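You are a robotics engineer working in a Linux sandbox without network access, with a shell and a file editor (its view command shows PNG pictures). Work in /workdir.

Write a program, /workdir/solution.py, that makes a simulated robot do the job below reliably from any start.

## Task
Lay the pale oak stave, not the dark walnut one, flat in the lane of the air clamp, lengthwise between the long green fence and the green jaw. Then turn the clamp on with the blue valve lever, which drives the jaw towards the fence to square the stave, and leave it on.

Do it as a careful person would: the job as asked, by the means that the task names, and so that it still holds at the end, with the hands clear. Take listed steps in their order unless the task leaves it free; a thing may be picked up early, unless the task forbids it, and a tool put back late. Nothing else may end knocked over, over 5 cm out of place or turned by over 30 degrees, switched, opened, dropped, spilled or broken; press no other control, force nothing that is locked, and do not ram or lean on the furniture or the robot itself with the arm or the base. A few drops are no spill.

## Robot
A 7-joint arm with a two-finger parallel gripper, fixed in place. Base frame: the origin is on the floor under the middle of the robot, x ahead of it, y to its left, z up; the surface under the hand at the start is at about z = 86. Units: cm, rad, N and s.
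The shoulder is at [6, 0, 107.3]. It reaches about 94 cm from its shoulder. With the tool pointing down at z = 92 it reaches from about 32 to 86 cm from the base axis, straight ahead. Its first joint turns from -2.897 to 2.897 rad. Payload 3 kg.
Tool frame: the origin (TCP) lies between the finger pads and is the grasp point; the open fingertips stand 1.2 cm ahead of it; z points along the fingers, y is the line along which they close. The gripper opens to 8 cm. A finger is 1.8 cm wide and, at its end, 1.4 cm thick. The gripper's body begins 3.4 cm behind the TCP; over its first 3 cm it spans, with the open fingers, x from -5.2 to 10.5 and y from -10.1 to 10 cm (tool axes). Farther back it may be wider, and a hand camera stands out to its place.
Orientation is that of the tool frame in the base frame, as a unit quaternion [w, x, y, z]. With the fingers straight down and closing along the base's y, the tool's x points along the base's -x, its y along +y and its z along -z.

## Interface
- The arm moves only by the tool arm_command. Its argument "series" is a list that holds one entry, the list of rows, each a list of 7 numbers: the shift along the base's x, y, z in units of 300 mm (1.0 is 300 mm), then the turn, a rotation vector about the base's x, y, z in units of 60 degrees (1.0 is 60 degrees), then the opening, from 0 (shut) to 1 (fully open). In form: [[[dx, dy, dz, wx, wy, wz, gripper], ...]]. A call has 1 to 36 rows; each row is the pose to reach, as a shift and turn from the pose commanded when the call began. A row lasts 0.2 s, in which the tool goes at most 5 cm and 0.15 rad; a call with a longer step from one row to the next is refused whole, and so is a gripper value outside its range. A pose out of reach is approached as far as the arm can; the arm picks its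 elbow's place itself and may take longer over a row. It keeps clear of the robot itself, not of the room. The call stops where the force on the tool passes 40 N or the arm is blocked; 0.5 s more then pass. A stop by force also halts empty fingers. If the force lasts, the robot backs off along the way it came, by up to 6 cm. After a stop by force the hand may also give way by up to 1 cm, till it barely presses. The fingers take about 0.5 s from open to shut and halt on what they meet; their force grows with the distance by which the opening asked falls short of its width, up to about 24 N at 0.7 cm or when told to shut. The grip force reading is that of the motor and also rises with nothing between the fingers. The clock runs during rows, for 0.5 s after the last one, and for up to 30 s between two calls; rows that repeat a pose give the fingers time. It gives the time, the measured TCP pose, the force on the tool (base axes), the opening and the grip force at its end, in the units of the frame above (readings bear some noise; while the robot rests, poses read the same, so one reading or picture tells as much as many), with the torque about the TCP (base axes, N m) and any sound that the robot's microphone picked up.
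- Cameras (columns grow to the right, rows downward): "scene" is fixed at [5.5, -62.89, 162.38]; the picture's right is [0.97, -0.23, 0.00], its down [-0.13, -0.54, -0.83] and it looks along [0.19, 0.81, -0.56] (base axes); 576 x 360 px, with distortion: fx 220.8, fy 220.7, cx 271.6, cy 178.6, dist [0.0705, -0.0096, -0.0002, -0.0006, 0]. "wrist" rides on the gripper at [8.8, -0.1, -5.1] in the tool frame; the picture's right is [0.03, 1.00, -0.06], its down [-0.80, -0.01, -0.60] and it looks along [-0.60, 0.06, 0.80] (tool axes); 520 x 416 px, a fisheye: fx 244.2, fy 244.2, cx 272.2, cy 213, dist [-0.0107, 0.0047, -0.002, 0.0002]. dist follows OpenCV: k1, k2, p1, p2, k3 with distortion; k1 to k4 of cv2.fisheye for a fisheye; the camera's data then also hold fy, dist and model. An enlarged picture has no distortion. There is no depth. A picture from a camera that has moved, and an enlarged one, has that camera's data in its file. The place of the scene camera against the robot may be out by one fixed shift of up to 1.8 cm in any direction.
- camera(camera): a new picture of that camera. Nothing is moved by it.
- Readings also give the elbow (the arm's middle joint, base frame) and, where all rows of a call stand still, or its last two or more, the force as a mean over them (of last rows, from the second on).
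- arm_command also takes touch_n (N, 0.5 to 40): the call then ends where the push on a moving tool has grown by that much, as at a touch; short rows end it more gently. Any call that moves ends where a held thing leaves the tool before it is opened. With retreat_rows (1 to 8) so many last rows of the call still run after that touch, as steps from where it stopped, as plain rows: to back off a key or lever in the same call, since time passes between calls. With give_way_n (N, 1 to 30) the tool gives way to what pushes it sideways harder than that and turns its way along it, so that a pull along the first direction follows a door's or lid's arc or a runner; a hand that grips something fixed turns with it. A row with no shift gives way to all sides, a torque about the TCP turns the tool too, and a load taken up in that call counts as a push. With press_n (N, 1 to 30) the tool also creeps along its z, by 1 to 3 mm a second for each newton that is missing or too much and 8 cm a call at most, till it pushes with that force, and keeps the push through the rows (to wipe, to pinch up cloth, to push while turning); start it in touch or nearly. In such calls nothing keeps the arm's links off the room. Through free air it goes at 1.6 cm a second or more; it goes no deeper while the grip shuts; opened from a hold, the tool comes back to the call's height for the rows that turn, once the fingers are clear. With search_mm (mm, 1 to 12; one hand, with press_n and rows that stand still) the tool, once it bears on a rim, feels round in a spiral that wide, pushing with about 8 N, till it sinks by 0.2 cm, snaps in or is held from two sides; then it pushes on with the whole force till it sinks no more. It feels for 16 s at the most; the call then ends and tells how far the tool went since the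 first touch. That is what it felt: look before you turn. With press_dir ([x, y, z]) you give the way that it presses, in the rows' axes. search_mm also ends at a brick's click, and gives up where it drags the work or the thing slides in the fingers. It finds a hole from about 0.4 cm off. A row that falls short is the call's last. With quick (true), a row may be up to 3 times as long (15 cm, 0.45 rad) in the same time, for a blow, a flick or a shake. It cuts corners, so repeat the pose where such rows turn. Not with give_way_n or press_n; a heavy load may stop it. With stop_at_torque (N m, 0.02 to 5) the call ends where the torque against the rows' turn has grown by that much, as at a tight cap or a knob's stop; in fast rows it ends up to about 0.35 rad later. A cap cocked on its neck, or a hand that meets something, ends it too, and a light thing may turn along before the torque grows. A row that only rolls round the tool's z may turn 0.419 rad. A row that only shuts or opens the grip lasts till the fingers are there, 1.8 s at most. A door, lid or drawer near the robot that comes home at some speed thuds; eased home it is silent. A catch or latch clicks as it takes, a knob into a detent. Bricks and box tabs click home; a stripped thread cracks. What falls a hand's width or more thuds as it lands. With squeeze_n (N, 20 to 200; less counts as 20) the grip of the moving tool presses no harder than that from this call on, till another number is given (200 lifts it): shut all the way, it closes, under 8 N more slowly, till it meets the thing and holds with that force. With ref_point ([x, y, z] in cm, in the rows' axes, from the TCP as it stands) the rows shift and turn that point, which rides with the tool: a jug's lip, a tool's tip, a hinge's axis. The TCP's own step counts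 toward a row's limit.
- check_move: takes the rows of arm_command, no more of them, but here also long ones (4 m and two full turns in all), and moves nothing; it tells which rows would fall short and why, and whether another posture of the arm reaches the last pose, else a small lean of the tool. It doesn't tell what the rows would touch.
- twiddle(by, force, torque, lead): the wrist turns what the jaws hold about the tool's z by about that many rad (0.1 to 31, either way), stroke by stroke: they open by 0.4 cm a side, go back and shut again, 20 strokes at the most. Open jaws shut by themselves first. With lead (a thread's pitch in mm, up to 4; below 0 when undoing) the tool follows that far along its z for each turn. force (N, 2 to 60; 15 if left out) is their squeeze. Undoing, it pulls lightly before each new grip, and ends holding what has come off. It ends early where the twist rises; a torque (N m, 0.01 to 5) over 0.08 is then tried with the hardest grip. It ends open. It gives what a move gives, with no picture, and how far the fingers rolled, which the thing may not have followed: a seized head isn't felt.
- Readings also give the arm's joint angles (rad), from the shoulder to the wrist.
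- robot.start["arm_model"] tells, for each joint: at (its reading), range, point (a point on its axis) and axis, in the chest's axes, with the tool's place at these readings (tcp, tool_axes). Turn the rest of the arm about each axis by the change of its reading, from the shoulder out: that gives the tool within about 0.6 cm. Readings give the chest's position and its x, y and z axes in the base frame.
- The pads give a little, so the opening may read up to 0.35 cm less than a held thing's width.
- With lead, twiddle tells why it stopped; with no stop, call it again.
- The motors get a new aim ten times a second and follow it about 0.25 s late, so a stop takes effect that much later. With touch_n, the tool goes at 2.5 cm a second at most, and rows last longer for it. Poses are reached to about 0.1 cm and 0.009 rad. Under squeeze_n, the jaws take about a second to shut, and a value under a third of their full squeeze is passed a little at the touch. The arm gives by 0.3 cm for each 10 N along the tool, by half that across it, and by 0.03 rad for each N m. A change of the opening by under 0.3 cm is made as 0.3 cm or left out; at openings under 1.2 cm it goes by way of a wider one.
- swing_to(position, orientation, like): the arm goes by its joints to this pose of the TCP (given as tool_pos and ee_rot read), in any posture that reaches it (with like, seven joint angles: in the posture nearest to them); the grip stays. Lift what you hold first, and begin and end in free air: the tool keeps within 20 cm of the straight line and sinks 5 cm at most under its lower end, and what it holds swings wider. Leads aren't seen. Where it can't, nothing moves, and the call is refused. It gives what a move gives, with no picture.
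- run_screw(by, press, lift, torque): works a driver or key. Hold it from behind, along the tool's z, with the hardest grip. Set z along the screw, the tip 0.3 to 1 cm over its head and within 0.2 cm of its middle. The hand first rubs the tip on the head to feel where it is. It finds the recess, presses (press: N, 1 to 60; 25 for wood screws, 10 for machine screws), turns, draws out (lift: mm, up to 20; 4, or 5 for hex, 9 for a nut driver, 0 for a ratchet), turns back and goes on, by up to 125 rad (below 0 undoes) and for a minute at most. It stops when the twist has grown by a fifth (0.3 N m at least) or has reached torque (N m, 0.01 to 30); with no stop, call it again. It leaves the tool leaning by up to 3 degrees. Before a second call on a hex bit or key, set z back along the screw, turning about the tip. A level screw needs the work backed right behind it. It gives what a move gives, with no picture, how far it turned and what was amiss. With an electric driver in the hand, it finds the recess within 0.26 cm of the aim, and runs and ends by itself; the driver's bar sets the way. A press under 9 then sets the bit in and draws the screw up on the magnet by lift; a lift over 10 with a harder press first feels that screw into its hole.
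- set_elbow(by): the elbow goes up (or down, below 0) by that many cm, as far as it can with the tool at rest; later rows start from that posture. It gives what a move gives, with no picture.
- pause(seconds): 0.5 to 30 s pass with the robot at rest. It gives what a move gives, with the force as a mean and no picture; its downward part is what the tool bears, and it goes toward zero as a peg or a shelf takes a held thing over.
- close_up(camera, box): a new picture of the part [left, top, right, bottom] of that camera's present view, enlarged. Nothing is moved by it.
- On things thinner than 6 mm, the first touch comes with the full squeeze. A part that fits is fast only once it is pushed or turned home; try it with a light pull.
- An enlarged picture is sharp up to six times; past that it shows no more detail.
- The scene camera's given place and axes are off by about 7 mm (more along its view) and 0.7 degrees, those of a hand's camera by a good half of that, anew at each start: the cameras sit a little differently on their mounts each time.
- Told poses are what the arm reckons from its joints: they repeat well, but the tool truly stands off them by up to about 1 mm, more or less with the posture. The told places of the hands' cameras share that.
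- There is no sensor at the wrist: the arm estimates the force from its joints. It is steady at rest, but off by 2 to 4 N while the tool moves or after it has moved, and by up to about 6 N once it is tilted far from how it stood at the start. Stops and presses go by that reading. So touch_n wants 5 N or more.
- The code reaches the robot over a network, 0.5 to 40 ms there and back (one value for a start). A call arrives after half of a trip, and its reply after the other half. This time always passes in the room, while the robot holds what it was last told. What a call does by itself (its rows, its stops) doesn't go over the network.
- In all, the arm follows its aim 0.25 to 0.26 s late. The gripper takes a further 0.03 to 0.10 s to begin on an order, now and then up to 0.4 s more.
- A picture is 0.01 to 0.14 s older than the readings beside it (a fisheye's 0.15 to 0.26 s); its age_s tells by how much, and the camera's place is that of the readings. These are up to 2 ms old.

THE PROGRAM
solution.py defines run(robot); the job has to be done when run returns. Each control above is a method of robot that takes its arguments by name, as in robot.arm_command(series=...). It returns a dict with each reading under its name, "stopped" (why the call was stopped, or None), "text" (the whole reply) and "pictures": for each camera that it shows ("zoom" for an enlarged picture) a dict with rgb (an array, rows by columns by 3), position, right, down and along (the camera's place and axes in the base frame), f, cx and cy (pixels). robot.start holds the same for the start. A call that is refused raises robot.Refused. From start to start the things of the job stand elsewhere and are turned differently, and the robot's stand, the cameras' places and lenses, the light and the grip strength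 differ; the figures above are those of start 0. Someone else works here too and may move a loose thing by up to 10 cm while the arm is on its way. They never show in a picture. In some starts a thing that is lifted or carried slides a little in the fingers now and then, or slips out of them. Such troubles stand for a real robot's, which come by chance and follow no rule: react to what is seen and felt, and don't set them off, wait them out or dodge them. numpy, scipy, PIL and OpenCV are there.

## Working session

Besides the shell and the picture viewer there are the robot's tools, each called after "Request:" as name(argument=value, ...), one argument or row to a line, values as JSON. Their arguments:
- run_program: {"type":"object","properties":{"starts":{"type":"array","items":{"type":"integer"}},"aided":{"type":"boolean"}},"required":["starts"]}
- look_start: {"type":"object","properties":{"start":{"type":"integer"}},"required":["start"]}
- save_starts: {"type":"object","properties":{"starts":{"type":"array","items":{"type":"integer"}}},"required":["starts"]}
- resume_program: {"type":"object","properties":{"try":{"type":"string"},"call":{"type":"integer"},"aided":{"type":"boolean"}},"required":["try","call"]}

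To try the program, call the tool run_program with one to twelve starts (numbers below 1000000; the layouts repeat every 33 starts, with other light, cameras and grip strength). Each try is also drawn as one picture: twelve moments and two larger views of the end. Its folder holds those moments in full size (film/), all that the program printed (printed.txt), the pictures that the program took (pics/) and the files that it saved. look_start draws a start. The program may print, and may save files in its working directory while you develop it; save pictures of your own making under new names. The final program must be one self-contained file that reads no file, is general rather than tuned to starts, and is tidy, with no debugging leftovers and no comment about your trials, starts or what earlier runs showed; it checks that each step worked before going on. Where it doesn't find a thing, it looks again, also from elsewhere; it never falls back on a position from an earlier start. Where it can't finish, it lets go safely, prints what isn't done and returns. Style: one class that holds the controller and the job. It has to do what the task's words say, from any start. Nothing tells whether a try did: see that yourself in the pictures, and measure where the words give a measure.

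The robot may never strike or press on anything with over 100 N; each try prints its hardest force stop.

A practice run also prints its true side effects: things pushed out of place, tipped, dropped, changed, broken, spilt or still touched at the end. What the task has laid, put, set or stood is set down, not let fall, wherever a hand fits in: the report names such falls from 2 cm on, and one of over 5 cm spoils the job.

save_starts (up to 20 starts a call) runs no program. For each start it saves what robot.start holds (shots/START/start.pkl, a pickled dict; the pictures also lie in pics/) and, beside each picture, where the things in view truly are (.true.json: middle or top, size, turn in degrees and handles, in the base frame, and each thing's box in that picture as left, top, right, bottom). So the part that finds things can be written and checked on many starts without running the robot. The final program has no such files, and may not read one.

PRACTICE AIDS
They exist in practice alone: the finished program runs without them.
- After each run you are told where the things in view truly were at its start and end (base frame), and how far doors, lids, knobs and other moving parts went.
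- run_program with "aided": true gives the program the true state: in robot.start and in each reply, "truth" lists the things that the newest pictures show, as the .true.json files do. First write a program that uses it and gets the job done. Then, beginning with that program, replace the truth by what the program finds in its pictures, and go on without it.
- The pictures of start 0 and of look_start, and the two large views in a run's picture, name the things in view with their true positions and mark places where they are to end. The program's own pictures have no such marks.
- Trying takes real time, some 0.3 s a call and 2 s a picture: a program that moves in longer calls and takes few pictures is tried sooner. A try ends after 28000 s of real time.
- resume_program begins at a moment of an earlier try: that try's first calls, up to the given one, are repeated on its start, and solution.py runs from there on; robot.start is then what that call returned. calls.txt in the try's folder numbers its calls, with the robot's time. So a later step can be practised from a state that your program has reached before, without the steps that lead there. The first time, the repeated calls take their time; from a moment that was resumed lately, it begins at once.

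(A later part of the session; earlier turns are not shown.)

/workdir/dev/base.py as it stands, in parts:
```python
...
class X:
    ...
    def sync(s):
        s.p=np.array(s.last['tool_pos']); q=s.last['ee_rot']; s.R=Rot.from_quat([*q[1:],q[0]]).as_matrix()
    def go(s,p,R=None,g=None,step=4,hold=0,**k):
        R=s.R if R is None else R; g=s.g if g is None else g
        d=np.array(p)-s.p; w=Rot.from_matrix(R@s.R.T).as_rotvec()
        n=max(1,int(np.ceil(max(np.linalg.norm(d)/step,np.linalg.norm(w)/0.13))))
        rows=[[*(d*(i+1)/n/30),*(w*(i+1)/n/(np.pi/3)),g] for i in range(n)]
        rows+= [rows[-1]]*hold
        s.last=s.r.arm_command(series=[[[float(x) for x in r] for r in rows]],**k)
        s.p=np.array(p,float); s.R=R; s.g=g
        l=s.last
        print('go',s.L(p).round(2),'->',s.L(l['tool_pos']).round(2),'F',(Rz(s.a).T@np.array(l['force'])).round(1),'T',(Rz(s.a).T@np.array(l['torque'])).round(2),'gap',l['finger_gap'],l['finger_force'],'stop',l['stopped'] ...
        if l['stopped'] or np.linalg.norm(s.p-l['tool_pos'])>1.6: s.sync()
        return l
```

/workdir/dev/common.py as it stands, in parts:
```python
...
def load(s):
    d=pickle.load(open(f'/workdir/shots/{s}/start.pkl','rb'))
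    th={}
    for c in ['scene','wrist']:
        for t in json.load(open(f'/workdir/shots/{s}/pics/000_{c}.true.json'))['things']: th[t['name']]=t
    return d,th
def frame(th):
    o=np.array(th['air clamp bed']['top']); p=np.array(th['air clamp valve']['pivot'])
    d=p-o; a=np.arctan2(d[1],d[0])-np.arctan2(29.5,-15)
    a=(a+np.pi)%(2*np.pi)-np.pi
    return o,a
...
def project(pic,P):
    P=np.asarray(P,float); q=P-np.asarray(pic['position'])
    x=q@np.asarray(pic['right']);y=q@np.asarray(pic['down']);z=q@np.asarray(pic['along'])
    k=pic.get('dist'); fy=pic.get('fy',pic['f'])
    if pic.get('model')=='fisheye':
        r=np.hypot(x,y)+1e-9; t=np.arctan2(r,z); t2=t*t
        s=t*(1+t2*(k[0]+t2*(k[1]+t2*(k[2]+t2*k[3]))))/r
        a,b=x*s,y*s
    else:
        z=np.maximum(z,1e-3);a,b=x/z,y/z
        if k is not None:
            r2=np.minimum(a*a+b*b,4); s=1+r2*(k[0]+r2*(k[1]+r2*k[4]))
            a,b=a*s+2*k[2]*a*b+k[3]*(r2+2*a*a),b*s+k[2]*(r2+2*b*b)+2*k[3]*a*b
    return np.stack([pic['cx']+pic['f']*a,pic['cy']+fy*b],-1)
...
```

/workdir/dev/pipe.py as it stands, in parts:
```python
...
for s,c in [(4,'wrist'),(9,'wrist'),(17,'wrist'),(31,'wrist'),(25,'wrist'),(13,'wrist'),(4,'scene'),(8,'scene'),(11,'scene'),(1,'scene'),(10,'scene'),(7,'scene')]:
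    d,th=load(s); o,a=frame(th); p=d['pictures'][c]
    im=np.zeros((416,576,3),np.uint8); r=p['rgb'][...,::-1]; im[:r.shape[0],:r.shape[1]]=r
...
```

```bash
cd /workdir; cat > dev/job.py <<'E'
"""Lay the oak stave in the lane of the air clamp, then open the clamp's valve.

Lengths are in cm, angles in rad, and a pose is a 4 x 4 matrix. The job is planned in
the clamp's frame: its origin is on the bed in the middle of the lane, x runs along the
lane away from the valve's end, y from the fence towards the jaw, and z up. The hand's
frame sits at the TCP, with z up the fingers, y along their closing line and the camera
towards -x.
"""
import cv2
import numpy as np
from scipy.ndimage import gaussian_filter1d
from scipy.optimize import least_squares
from scipy.spatial.transform import Rotation


class StaveClampJob:
    # Shapes, as the low and high corners of boxes.
    PLATE = np.array([[-24.0, -12.5, -2.0], [24.0, 42.5, 0.0]])
    FENCE = np.array([[-22.0, -12.5, 0.0], [22.0, -9.5, 4.0]])
    JAW = np.array([[-15.0, 9.5, 0.2], [15.0, 12.5, 3.5]])
    CYLINDER = np.array([[-4.5, 17.0, 0.0], [4.5, 41.0, 7.5]])
    STAVE = np.array([[-13.0, -3.0, -1.5], [13.0, 3.0, 1.5]])
    BENCH_Z = -2.0
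    PIVOT = np.array([-15.0, 29.5, 9.0])
    LEVER_OPEN = np.pi / 2

    # Weights of red, green and blue by which a face stands out from what borders it.
    GREEN = np.array([-0.8, 1.0, 0.4])
    DARK = np.array([-0.7, 0.0, 0.2])
    PALE = np.array([0.3, 0.4, 0.3])

    TOOL_IN_HAND = np.diag([-1.0, 1.0, -1.0, 1.0])
    TIP = 1.2               # fingertips below the TCP
    PALM = 3.4              # gripper body above the TCP
    FREE_STEP = 4.0         # travel per row through free air
    GUARDED_STEP = 0.5      # travel per row where something may be met
    TOUCH_N = 7.0
    MAX_ROWS = 36

    CARRY_Z = 3.0           # the carried stave's middle, so that it just clears the bed
    MOUTH_X = -38.0         # the carried stave's middle as it passes the fence's end
    CLEAR_PLACE = (-29.0, -21.0)    # on the bench, where the whole hand has room
    MAX_PICKS = 12
    MAX_PUSHES = 4

    def __init__(self, robot):
        self.robot = robot
        self.reading = robot.start
        self.aim = self.hand_in_base()
        self.opening = 1.0
        self.clamp = self.pose(z=86.0 - self.BENCH_Z)   # the clamp's frame in the base frame
        self.mount = np.zeros(6)                        # error of the hand camera's told pose

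    # ------------------------------------------------------------------ the job

    def run(self):
        steps = [("find the clamp", self.locate_clamp),
                 ("lay the oak stave in the lane", self.lay_stave),
                 ("turn the valve on", self.open_valve),
                 ("confirm the result", self.confirm)]
        for index, (_, step) in enumerate(steps):
            try:
                step()
            except (RuntimeError, self.robot.Refused) as trouble:
                self.let_go()
                print(f"Stopped: {trouble}. Not done:", "; ".join(s[0] for s in steps[index:]))
                return

    def locate_clamp(self):
        """Find the clamp, then fix its pose and the camera's error by sight and touch."""
        for view in self.search_views():
            if not self.spot_clamp(view):
                continue
            x, _, z = self.hand()[:3, 3]
            self.travel(self.pose(min(x, -32.0), 0, max(z, 32.0)))
            views = [self.look_from(self.pose(-24, 2, 30, pitch=0.25))]
            if not self.spot_clamp(views[0]):
                continue
            self.align_clamp(views, height_known=False)
            views.append(self.look_from(self.pose(-15, -5, 22, yaw=1.1)))
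            views.append(self.look_from(self.pose(-15, 5, 22, yaw=-1.1)))
            if self.align_clamp(views, height_known=False):
                self.feel_bed()
                if self.align_clamp(views, height_known=True):
                    return
        raise RuntimeError("the clamp was not found")

    def search_views(self):
        """Yield the first picture, then pictures from a sweep high up and near the base."""
        yield self.make_view(self.robot.start["pictures"]["wrist"])
        heading = np.arctan2(*self.robot.start["tool_pos"][1::-1])
        for turn in (0.0, -0.5, -1.0, -0.25, 0.5, 1.0):
            station = self.pose(yaw=heading + turn) @ self.pose(42, 0, 130)
            yield self.look_from(np.linalg.inv(self.clamp) @ station)

    def feel_bed(self):
        """Take the bed's height from a light touch with the shut fingers."""
        self.opening = 0.0
        for x, y in ((-18.0, 0.0), (-21.0, 16.0)):
            self.travel(self.pose(x, y, 14))
            self.travel(self.pose(x, y, 6.5))
            missed = self.move(self.pose(x, y, self.TIP - 2.0), step=0.25, touch=self.TOUCH_N)
            height = self.hand()[2, 3] - self.TIP
            self.rise(14)
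            if not missed and abs(height) < 1.8:
                self.clamp = self.clamp @ self.pose(z=height)
                self.opening = 1.0
                return
        raise RuntimeError("the clamp's bed was not felt where it was seen")

    def lay_stave(self):
        """Look, grip and carry, afresh after each upset, till the stave is set down in the lane."""
        if self.read_lever() > self.LEVER_OPEN / 2:
            raise RuntimeError("the valve is on already, so the lane is not safe to reach into")
        stave = self.find_stave(self.pose(-15, -20))
        for _ in range(self.MAX_PICKS):
            grip, balanced = self.plan_grip(stave)
            laid = False
            if grip is None:
                self.slide_clear(stave)
            elif self.take(stave, grip):
                hold = np.linalg.inv(stave) @ grip
                if balanced:
                    laid = self.carry(stave, hold)
                else:
                    self.draw_clear(stave, hold)
                stave = self.hand() @ np.linalg.inv(hold)
            self.release()
            stave = self.find_stave(stave)
            if laid and self.lies_in_lane(stave, sideways=2.0):
                return
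        raise RuntimeError("the stave would not stay in the fingers or in the lane")

    def plan_grip(self, stave):
        """Return a hand pose that has room at the stave, and whether it is fit for carrying.

        That is a deep grip at the middle, else any grip to draw it along by, else None.
        """
        shape = self.hand_shape()
        for stations, least_depth in (((0.0,), 2.1), (np.arange(-11.75, -4.0, 0.25), 0.7)):
            grips = [stave @ self.pose(x, 0, 0.1) for x in stations]
            lifts = [self.lift_needed(self.apply(grip, shape)) for grip in grips]
            best = np.argmin(np.add(lifts, 0.02 * np.abs(np.add(stations, 9.0))))
            if self.STAVE[1, 2] + self.TIP - 0.1 - lifts[best] >= least_depth:
                return self.pose(z=lifts[best]) @ grips[best], stations[best] == 0.0
        return None, False

    def hover(self, stave, target):
        """Come down to just over the stave, above the target; is the stave still in its place?"""
        over = self.pose(z=stave[2, 3] + 4.5 - target[2, 3]) @ target
        self.travel(self.pose(z=5.0) @ over)
        if not self.move(over, touch=self.TOUCH_N):
            return False
        if not self.still_there(self.look(), stave):
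            print("The stave is not where it was; looking again.")
            return False
        return True

    def take(self, stave, grip):
        """Shut the fingers on the stave; is it held?"""
        if not (self.hover(stave, grip) and self.move(grip, touch=self.TOUCH_N)):
            return False
        self.set_opening(0.0)
        return self.holding()

    def draw_clear(self, stave, hold):
        """Draw the stave by its end along what it lies on, away from the fence."""
        self.move(self.pose(z=0.15) @ self.clear_place(stave) @ hold, touch=12.0)

    def slide_clear(self, stave):
        """Slide a stave that no finger fits beside along the fence, by the fingertips on its top."""
        self.opening = 0.0
        top = stave @ self.pose(-3.0, 0, self.STAVE[1, 2] + self.TIP)
        if not self.hover(stave, top):
            return
        if not self.move(self.pose(z=-0.8) @ top, step=0.2, touch=self.TOUCH_N):
            self.move(self.pose(-9.0) @ self.hand(), step=0.4, press=10.0)
            self.move(self.pose(z=2.0) @ self.hand(), step=self.GUARDED_STEP)

    def clear_place(self, stave):
        """The nearest pose of the lying stave at which its middle can be gripped."""
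        x, y, z = stave[:3, 3]
        if y > self.FENCE[0, 1]:
            return self.pose(x, 0, z, pitch=-np.arcsin(stave[2, 0]))
        return self.pose(min(x, self.CLEAR_PLACE[0]), self.CLEAR_PLACE[1], z)

    def carry(self, stave, hold):
        """Carry the stave round the fence's end into the lane and set it down; did that work?

        On this way a stave that slips lands flat, not on the fence or off the bench.
        """
        x, y, z = stave[:3, 3]
        outside = y < self.FENCE[0, 1]
        corners = [(self.MOUTH_X, min(y, -19.0))] if outside and x > self.MOUTH_X + 1 else []
        corners += [(self.MOUTH_X if outside or x < self.MOUTH_X + 3 else x, 0.0), (0.0, 0.0)]
        lifted = self.pose(z=self.CARRY_Z - z) @ stave @ hold
        route = [self.pose(*corner, self.CARRY_Z) @ hold for corner in corners]
        arrived = (self.move(lifted, step=self.GUARDED_STEP) and self.holding()
                   and all(self.move(leg, touch=10.0) and self.holding() for leg in route))
        if not (self.set_down() and self.holding()):
            print("The stave left the fingers; picking it up again.")
            return False
        return arrived

    def set_down(self):
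        """Lower what the fingers hold till it bears on something; did it?"""
        if self.reading["finger_gap"] < 2.0:
            return False
        drop = self.hand()[2, 3] - (self.BENCH_Z + self.TIP - 0.3)
        return not self.move(self.pose(z=-drop) @ self.hand(), step=0.2, touch=6.0)

    def release(self):
        """Open the fingers and take the hand straight up."""
        self.set_opening(1.0)
        self.rise(13)

    def lies_in_lane(self, stave, sideways):
        """Does the stave lie flat and lengthwise on the bed, level with the jaw?"""
        x, y, z = stave[:3, 3]
        return (abs(x) < 2.0 and abs(y) < sideways and abs(z - self.STAVE[1, 2]) < 0.3
                and abs(stave[1, 0]) < 0.07 and abs(stave[2, 0]) < 0.03)

    def open_valve(self):
        """Push the lever round to its stop, and again if it is seen to stand short of it."""
        angle = self.read_lever()
        for _ in range(self.MAX_PUSHES):
            self.push_lever(angle)
            angle = self.read_lever()
            if angle > self.LEVER_OPEN - 0.07:
                print(f"The valve lever stands at {np.degrees(angle):.0f} degrees.")
                return
        raise RuntimeError(f"the lever stays at {np.degrees(angle):.0f} degrees")

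    def push_lever(self, angle):
        """Sweep the lever from this angle to its stop with the side of the shut fingers."""
        self.opening = 0.0
        behind = self.pusher(angle, gap=1.2)
        self.travel(self.pose(z=8.0) @ behind)
        self.travel(self.pose(z=3.5) @ behind)
        nearly = max(angle, self.LEVER_OPEN - 0.1)
        arc = [self.pusher(a) for a in np.linspace(angle, nearly, int((nearly - angle) / 0.05) + 2)]
        if self.move(behind, touch=self.TOUCH_N) and self.move(*arc, step=0.4):
            self.move(self.pusher(self.LEVER_OPEN, gap=-1.2), step=0.07, touch=6.0)
            angle = self.LEVER_OPEN
        else:
            offset = self.hand()[:3, 3] - self.PIVOT
            angle = np.arctan2(offset[1], offset[0])
        back = self.pose(1.2 * np.sin(angle), -1.2 * np.cos(angle))
        self.move(back @ self.hand(), step=self.GUARDED_STEP)
        self.rise(17)

    def pusher(self, angle, gap=0.0):
        """The hand's pose with the fingers' leading corner this far behind the lever's grip.

        The hand stays broadside to the air pipe, which rises just beyond the open lever.
        """
        corner = self.apply(self.pose(*self.PIVOT, yaw=angle), np.array([7.4, -0.8 - gap, 0.2]))
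        return self.pose(*(corner + [1.2, -0.8, 0.0]), yaw=np.pi / 2)

    def confirm(self):
        """Take the hand clear, look at the lane once more and tell how things stand."""
        self.opening = 1.0
        self.travel(self.pose(-30, 12, 26, yaw=np.pi / 2))
        for station in (self.pose(-26, 0, 30), self.pose(-16, -2, 30, pitch=0.15)):
            view = self.look_from(station)
            stave = self.spot_stave(view)
            if stave is not None and self.lies_in_lane(stave, sideways=7.0):
                print(f"The stave lies in the lane, {stave[0, 3]:.1f} cm along and "
                      f"{stave[1, 3]:.1f} cm across from its middle. "
                      f"The jaw has advanced by {self.jaw_travel(view):.1f} cm.")
                return
        raise RuntimeError("the stave is not seen in the lane any more")

    def let_go(self):
        """Set down whatever is held and take the hand clear."""
        try:
            if self.opening == 0.0:
                self.set_down()
            if self.reading["finger_gap"] > 2.0:
                self.set_opening(1.0)
            self.rise(22)
        except self.robot.Refused as refusal:
            print(f"The hand could not be taken clear: {refusal}")

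    # ------------------------------------------------------------------ seeing

    def look_from(self, station):
        self.travel(station)
        return self.look()

    def look(self):
        return self.make_view(self.robot.camera(camera="wrist")["pictures"]["wrist"])

    def make_view(self, picture):
        """A hand camera picture, with the camera's and the hand's pose in the base frame."""
        camera = np.eye(4)
        camera[:3] = np.column_stack([picture[key] for key in ("right", "down", "along", "position")])
        image = cv2.GaussianBlur(np.asarray(picture["rgb"], np.float32), (0, 0), 0.7)
        return dict(picture, image=image, camera=camera, hand=self.hand_in_base(),
                    gap=self.reading["finger_gap"])

    def camera_pose(self, view, mount):
        return np.linalg.inv(self.clamp) @ view["camera"] @ self.pose(*mount)

    def sample(self, view, points):
        """Colours at a grid of points, and which of them are in view and not behind the hand."""
        camera = self.camera_pose(view, self.mount)
        x, y, z = np.moveaxis(self.apply(np.linalg.inv(camera), points), -1, 0)
        radius = np.hypot(x, y) + 1e-9
        angle = np.arctan2(radius, z)
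        scale = angle * np.polyval([*view["dist"][3::-1], 1.0], angle ** 2) / radius
        column = (view["cx"] + view["f"] * x * scale).astype(np.float32)
        row = (view["cy"] + view["fy"] * y * scale).astype(np.float32)
        colours = cv2.remap(view["image"], column, row, cv2.INTER_LINEAR)
        height, width = view["image"].shape[:2]
        seen = (angle < 0.93) & (column > 1) & (column < width - 2) & (row > 1) & (row < height - 2)

        to_hand = np.linalg.inv(view["hand"]) @ self.clamp
        eye, points = (to_hand @ camera)[:3, 3], self.apply(to_hand, points)
        inner, outer = view["gap"] / 2 - 0.3, view["gap"] / 2 + 2.8
        for box in ([[-1.2, inner, -1.4], [1.2, outer, 4.0]], [[-1.2, -outer, -1.4], [1.2, -inner, 4.0]],
                    [[-1.8, -10.5, self.PALM], [3.0, 10.5, 30.0]]):
            seen &= ~self.hidden(eye, points, np.array(box))
        return colours, seen

    def spot_clamp(self, view):
        """Put the clamp's frame where the fence, jaw and plate match the picture; did they?"""
        points = self.grid(-125, 125, -125, 125, 1.0, self.FENCE[1, 2] - 1.0)
        colours, seen = self.sample(view, points)
        red, _, blue = np.moveaxis(colours, -1, 0)
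        woody = np.clip((red - blue) / (red + blue + 10) / 0.06 - 2.0, -1, 1)
        features = (np.dstack([self.greenness(colours), woody]) * seen[..., None]).astype(np.float32)
        patch = self.grid(-50, 50, -50, 50, 1.0, 0.0)
        best_score, best_pose = 0.0, None
        for yaw in np.radians(np.arange(-180, 180, 2.5)):
            local = self.apply(self.pose(yaw=-yaw), patch)
            to_bars = np.minimum(self.distance(local, self.FENCE), self.distance(local, self.JAW))
            to_plate = self.distance(local, self.PLATE)
            masks = [to_bars == 0, (to_bars > 1) & (to_bars < 5), (to_plate > 1) & (to_plate < 5), to_plate == 0]
            bars, by_bars, by_plate, plate = (mask / mask.sum() for mask in masks)
            template = np.dstack([bars - by_bars, 0.25 * (by_plate - plate)]).astype(np.float32)
            _, score, _, (column, row) = cv2.minMaxLoc(cv2.matchTemplate(features, template, cv2.TM_CCORR))
            if score > best_score:
                best_score, best_pose = score, self.pose(*points[row + 50, column + 50, :2], yaw=yaw)
        if best_score < 0.55:
            return False
        self.clamp = self.clamp @ best_pose
        return True

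    def align_clamp(self, views, height_known):
        """Refine the clamp's frame and the camera's error by the clamp's edges; do they fit?"""
        faces = [(self.FENCE, self.GREEN), (self.JAW, self.GREEN), (self.PLATE, self.DARK)]
        spread = [3.0, 3.0, 0.0 if height_known else 1.5, 0.1, 0.0, 0.0]
        found, support = self.align(views, faces, np.zeros(6), spread, calibrate=True)
        self.clamp = self.clamp @ self.pose(*found)
        return np.nanmean(support) > 0.55

    def find_stave(self, near):
        """Return the oak stave's pose, looking first at the given pose, then all round the clamp."""
        x, y = np.clip(near[:2, 3], (-34, -26), (-8, 4))
        for place in ((x, y, 20), (-24, -20, 28), (-12, 0, 26), (-32, -6, 24), (-8, -22, 20)):
            stave = self.spot_stave(self.look_from(self.pose(*place, pitch=0.3)))
            if stave is not None:
                return stave
        raise RuntimeError("the oak stave was not found")

    def spot_stave(self, view):
        """The pose of the pale stave in this picture, or None."""
        levels = np.array([self.BENCH_Z, 0.0]) + self.STAVE[1, 2]
        guesses = sorted((self.match_stave(view, z) for z in (*levels, levels.mean())), reverse=True)
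        for score, guess in guesses:
            if score < 0.25:
                break
            found, support = self.align([view], [(self.STAVE, self.PALE)], guess, [3, 3, 2, 0.2, 0.15, 0])
            level = levels[np.argmin(np.abs(levels - found[2]))]
            if abs(found[4]) < 0.05 and abs(found[2] - level) < 0.6:
                found[2], found[4] = level, 0.0
                found, support = self.align([view], [(self.STAVE, self.PALE)], found, [3, 3, 0, 0.2, 0, 0])
            if np.all(np.nan_to_num(support) > 0.5):
                return self.pose(*found)
        return None

    def match_stave(self, view, z):
        """Score and pose numbers of the best stave-sized patch at this height that is paler than the bench."""
        cell, reach = 0.4, 38
        points = self.grid(-62, 42, -50, 26, cell, z + self.STAVE[1, 2])
        colours, seen = self.sample(view, points)
        woody = seen & (colours[..., 0] > 1.15 * colours[..., 2] + 5)
        if not woody.any():
            return 0.0, []
        light = np.log(colours @ self.PALE + 5)
        pale = (np.clip((light - np.median(light[woody])) / 0.3, 0, 1) * woody).astype(np.float32)
        patch = self.grid(-reach * cell, reach * cell, -reach * cell, reach * cell, cell, 0.0)
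        matches = []
        for yaw in np.radians(np.arange(-90, 90, 2.5)):
            away = self.distance(self.apply(self.pose(yaw=-yaw), patch), self.STAVE)
            inside, around = away == 0, (away > 0) & (away < 1.6)
            template = (inside / inside.sum() - around / around.sum()).astype(np.float32)
            _, score, _, (column, row) = cv2.minMaxLoc(cv2.matchTemplate(pale, template, cv2.TM_CCORR))
            matches.append((score, [*points[row + reach, column + reach, :2], z, yaw, 0.0, 0.0]))
        return max(matches)

    def still_there(self, view, stave):
        """Does a close picture show both sides and an end of the stave at this pose?"""
        _, _, _, sides, offsets = self.trace(view, stave, self.STAVE, self.PALE, 1.0)
        there = [np.sum(np.abs(offsets[sides == side]) < 0.5) > max(2, np.sum(sides == side) / 2)
                 for side in range(4)]
        return any(there[:2]) and all(there[2:])

    def read_lever(self):
        """The lever's angle from shut, by the direction of its blue grip from the pivot."""
        angles = np.radians(np.arange(-10, 100.1, 0.5))
        grip = self.grid(5.0, 9.0, -0.75, 0.75, 0.25, 0.0).reshape(-1, 3)
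        points = np.array([self.apply(self.pose(*self.PIVOT, yaw=angle), grip) for angle in angles])
        for place in ((-21, 27, 21), (-25, 22, 24)):
            colours, seen = self.sample(self.look_from(self.pose(*place, yaw=np.pi / 2)), points)
            red, green, blue = np.moveaxis(colours, -1, 0)
            blueness = np.clip((blue - np.maximum(red, green)) / (blue + 10) / 0.15 - 0.8, 0, 1)
            scores = (blueness * seen).mean(axis=1)
            if scores.max() > 0.6:
                weights = np.maximum(scores - 0.8 * scores.max(), 0)
                return np.average(angles, weights=weights * (np.abs(angles - angles[scores.argmax()]) < 0.12))
        raise RuntimeError("the valve lever was not found")

    def jaw_travel(self, view):
        """How far the jaw stands from its rest, towards the fence."""
        travels = np.arange(0.0, 13.0, 0.1)
        top = self.grid(*self.JAW[:, 0], *self.JAW[:, 1], 0.5, self.JAW[1, 2]).reshape(-1, 3)
        colours, seen = self.sample(view, top - travels[:, None, None] * [0, 1, 0])
        return travels[np.argmax((self.greenness(colours) * colours[..., 1] * seen).mean(axis=1))]

    def trace(self, view, pose, box, colour, reach):
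        """Look for a box's outline within reach of where the pose puts it.

        For each station in view, return its point and edge direction on the box, the camera's
        ray to the edge found, its side (-x, +x, -y, +y) and the edge's offset (inf for none).
        """
        camera = self.camera_pose(view, self.mount)
        eye = self.apply(np.linalg.inv(pose), camera[:3, 3])
        points, normals, sides = [], [], []
        for side, (axis, end) in enumerate(((0, 0), (0, 1), (1, 0), (1, 1))):
            normal = np.eye(3)[axis] * (2 * end - 1)
            low, high = box[:, 1 - axis] + [0.6, -0.6]
            for along in np.linspace(low, high, int(np.clip(2 * (high - low), 5, 30))):
                point = np.full(3, box[1, 2] - 0.05)
                point[axis], point[1 - axis] = box[end, axis] - 0.05 * normal[axis], along
                if box is self.PLATE and (eye - point) @ normal > 0:
                    point[2] = box[0, 2]        # the plate's sides are as dark as its top
                points.append(point)
                normals.append(normal)
                sides.append(side)
        points, normals, sides = np.array(points), np.array(normals), np.array(sides)

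        offsets = np.arange(-reach - 0.2, reach + 0.21, 0.04)
        profile = self.apply(pose, points[:, None] + offsets[:, None] * normals[:, None])
        colours, seen = self.sample(view, profile)
        usable = seen.all(axis=1)
        for other in (self.FENCE, self.JAW, self.CYLINDER):
            if other is not box:
                usable &= ~self.hidden(camera[:3, 3], self.apply(pose, points), other)
        fall = -gaussian_filter1d(colours @ colour, 2.5, order=1)
        best = np.argmax(fall * np.exp(-0.7 * (offsets / reach) ** 2), axis=1)
        index = np.arange(len(best))
        rays = self.apply(np.linalg.inv(camera), profile[index, best])
        rays /= np.linalg.norm(rays, axis=1, keepdims=True)
        found = np.where(fall[index, best] > 0.6, offsets[best], np.inf)
        return [part[usable] for part in (points, np.cross(normals, [0, 0, 1]), rays, sides, found)]

    def align(self, views, faces, guess, spread, calibrate=False):
        """Fit the pose numbers of some boxes, and if asked the camera's error, to their outlines.

        spread tells how far each number may be from its guess. Return the numbers and, for
        each of the four sides, the share of its stations that fit (nan if it is out of view).
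        """
        prior = np.r_[guess, np.zeros(6)]
        spread = np.r_[spread, np.repeat([0.45, 0.007], 3) * calibrate]
        free = spread > 0
        state = np.r_[guess, self.mount]

        def pixel_errors(traces):
            errors = []
            for view, (points, edges, rays, _, offsets) in traces:
                to_camera = np.linalg.inv(self.camera_pose(view, state[6:])) @ self.pose(*state[:6])
                planes = np.cross(self.apply(to_camera, points), edges @ to_camera[:3, :3].T)
                error = view["f"] * (planes * rays).sum(axis=1) / np.linalg.norm(planes, axis=1)
                errors.append(np.where(np.isfinite(offsets), error, 99.0))
            return np.concatenate(errors)

        def misfit(values, traces, scale):
            state[free] = values
            errors = pixel_errors(traces) / scale
            return np.r_[np.sign(errors) * np.sqrt(np.log1p(errors ** 2)), (state - prior)[free] / spread[free]]

        for reach in (2.0, 1.2, 0.7, 0.4):
            traces = [(view, self.trace(view, self.pose(*state[:6]), box, colour, reach))
                      for view in views for box, colour in faces]
            state[free] = least_squares(misfit, state[free], x_scale=spread[free], max_nfev=10,
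                                        args=(traces, 1.5 * reach)).x
            self.mount = state[6:].copy()
        fits = np.abs(pixel_errors(traces)) < 1.5
        sides = np.concatenate([trace[3] for _, trace in traces])
        support = [fits[sides == side].mean() if np.sum(sides == side) > 2 else np.nan for side in range(4)]
        return state[:6], np.array(support)

    @staticmethod
    def greenness(colours):
        red, green, blue = np.moveaxis(colours, -1, 0)
        return np.clip((green - red) / (green + red + 10) / 0.12, 0, 1) * (green > 0.85 * blue)

    # ------------------------------------------------------------------ moving

    def hand_in_base(self):
        w, x, y, z = self.reading["ee_rot"]
        tool = self.pose(*self.reading["tool_pos"])
        tool[:3, :3] = Rotation.from_quat([x, y, z, w]).as_matrix()
        return tool @ self.TOOL_IN_HAND

    def hand(self):
        return np.linalg.inv(self.clamp) @ self.hand_in_base()

    def holding(self):
        return self.opening == 0.0 and abs(self.reading["finger_gap"] - 2 * self.STAVE[1, 1]) < 0.5

    def set_opening(self, opening):
        if opening != self.opening:
            self.opening = opening
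            self.send([self.aim] * 5, {})

    def rise(self, height):
        hand = self.hand()
        if hand[2, 3] < height:
            self.move(self.pose(z=height - hand[2, 3]) @ hand, step=2.0)

    def travel(self, target):
        """Go to a pose through free air."""
        if not self.move(target):
            raise RuntimeError(f"a free move ended early ({self.reading['stopped'] or 'out of reach'})")

    def move(self, *targets, step=None, touch=None, press=None):
        """Take the hand in straight lines through these poses; did it get there unstopped?"""
        step = step or (self.GUARDED_STEP if touch else self.FREE_STEP)
        goals, last = [], self.aim
        for target in targets:
            target = self.clamp @ target
            shift, turn = self.difference(last, target)
            rows = int(max(np.linalg.norm(shift) / step, np.linalg.norm(turn) / (0.033 * step))) + 1
            for share in np.arange(1, rows + 1) / rows:
                goal = self.pose(*(last[:3, 3] + share * shift))
                goal[:3, :3] = Rotation.from_rotvec(share * turn).as_matrix() @ last[:3, :3]
                goals.append(goal)
            last = target
        goals.append(last)
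        options = {name: value for name, value in (("touch_n", touch), ("press_n", press)) if value}
        return all(self.send(goals[first:first + self.MAX_ROWS], options)
                   for first in range(0, len(goals), self.MAX_ROWS))

    def send(self, goals, options):
        """Run one arm command through hand poses in the base frame; did it reach the last?"""
        rows = []
        for goal in goals:
            shift, turn = self.difference(self.aim, goal)
            rows.append(np.r_[shift / 30.0, turn / np.radians(60), self.opening].tolist())
        self.reading = self.robot.arm_command(series=[rows], **options)
        stopped = self.reading["stopped"] is not None
        # Under load the arm gives, and stands off the pose that later rows count from.
        loaded = np.linalg.norm(self.reading["force"]) > 8.0
        self.aim = goals[-1] if loaded and not stopped else self.hand_in_base()
        return not stopped and np.linalg.norm(self.aim[:3, 3] - goals[-1][:3, 3]) < 1.5

    # ------------------------------------------------------------------ geometry

    def hand_shape(self):
        """Points on the outside of the open fingers and under the gripper's body and camera."""
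        fingers = [(x, side * y, z) for x in (-1.05, 1.05) for side in (-1, 1)
                   for z in np.arange(-self.TIP, self.PALM, 0.2)
                   for y in (4.0, min(5.4 + 0.34 * (z + self.TIP), 6.7))]
        body = self.grid(-3.5, 5.5, -10.25, 10.25, 0.5, self.PALM)
        camera = self.grid(-12, -4, -3, 3, 1.0, self.PALM - 0.5)
        return np.vstack([fingers, body.reshape(-1, 3), camera.reshape(-1, 3)])

    def lift_needed(self, points):
        """How far these points have to go up to be clear of the bench and the clamp."""
        ground = np.full(len(points), self.BENCH_Z)
        for box in (self.PLATE, self.JAW, self.FENCE, self.CYLINDER):
            ground[self.distance(points, box) < 0.35] = box[1, 2]
        return max(0.0, np.max(ground + 0.25 - points[:, 2]))

    @staticmethod
    def pose(x=0.0, y=0.0, z=0.0, yaw=0.0, pitch=0.0, roll=0.0):
        matrix = np.eye(4)
        matrix[:3, :3] = Rotation.from_euler("ZYX", [yaw, pitch, roll]).as_matrix()
        matrix[:3, 3] = x, y, z
        return matrix

    @staticmethod
    def apply(pose, points):
        return points @ pose[:3, :3].T + pose[:3, 3]

    @staticmethod
    def difference(start, end):
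        """The shift and the rotation vector that lead from one pose to another."""
        return end[:3, 3] - start[:3, 3], Rotation.from_matrix(end[:3, :3] @ start[:3, :3].T).as_rotvec()

    @staticmethod
    def grid(x0, x1, y0, y1, cell, z):
        x, y = np.meshgrid(np.arange(x0, x1 + cell / 2, cell), np.arange(y0, y1 + cell / 2, cell))
        return np.dstack([x, y, np.full_like(x, z)])

    @staticmethod
    def distance(points, box):
        """Level distance of points from a box; zero over it."""
        flat = points[..., :2]
        return np.linalg.norm(flat - np.clip(flat, box[0, :2], box[1, :2]), axis=-1)

    @staticmethod
    def hidden(eye, points, box):
        """Which points lie behind or in a box, seen from the eye."""
        rays = points - eye + 1e-9
        first, second = (box[0] - eye) / rays, (box[1] - eye) / rays
        enter, leave = np.minimum(first, second).max(axis=-1), np.maximum(first, second).min(axis=-1)
        return (enter < leave) & (enter < 1.0) & (leave > 0.0)


def run(robot):
    StaveClampJob(robot).run()
E
cd dev; cat > t_coarse.py <<'E'
from common import *
import os,time,re
src=open('job.py').read().replace("        if best_score < 0","        self.score=best_score\n        if best_score < 0"); ns={}; exec(src,ns); J=ns['StaveClampJob']
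np.set_printoptions(precision=1,suppress=True)
class R: pass
res=[]
for s in sorted(map(int,os.listdir('../shots'))):
    d,th=load(s); o,a=frame(th); r=R(); r.start=d; j=J(r); t=time.time()
    ok=j.spot_clamp(j.make_view(d['pictures']['wrist']))
    e=np.linalg.inv(J.pose(*o,a))@j.clamp
    p=d['pictures']['wrist']; yy,xx=np.nonzero(p['rgb'].max(2)<12); rr=np.hypot(xx-p['cx'],yy-p['cy']); h=np.bincount(rr.astype(int)); yy,xx=np.nonzero(p['rgb'].max(2)>-1); H=np.bincount(np.hypot(xx-p['cx'],yy-p['cy']).astype(int)); rad=np.argmax(h/H[:len(h)]>0.3)
    res.append((s,j.score,*e[:2,3],np.degrees(np.arctan2(e[1,0],e[0,0])),time.time()-t,rad,rad/p['f']))
res=np.array(res); np.set_printoptions(precision=2); print(res.min(0),res.max(0)); print(res[np.argsort(res[:,1])[:6]])
E
python3 t_coarse.py
```

```text
[  0.     0.61  -4.81  -1.18  -3.27   0.57 261.     1.  ] [1012.      1.29    1.01    2.59    0.9     0.65  288.      1.15]
[[  22.      0.61   -3.83   -0.78   -1.23    0.61  261.      1.13]
 [1003.      0.64   -1.58    1.54    0.9     0.61  277.      1.08]
 [  31.      0.76   -1.12    2.59   -1.62    0.59  264.      1.08]
 [  23.      0.76   -1.5    -0.27   -0.88    0.61  280.      1.06]
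 [   6.      0.8    -2.11   -0.28   -1.28    0.6   267.      1.1 ]
 [  27.      0.82   -4.81   -0.24   -1.3     0.6   278.      1.1 ]]
```

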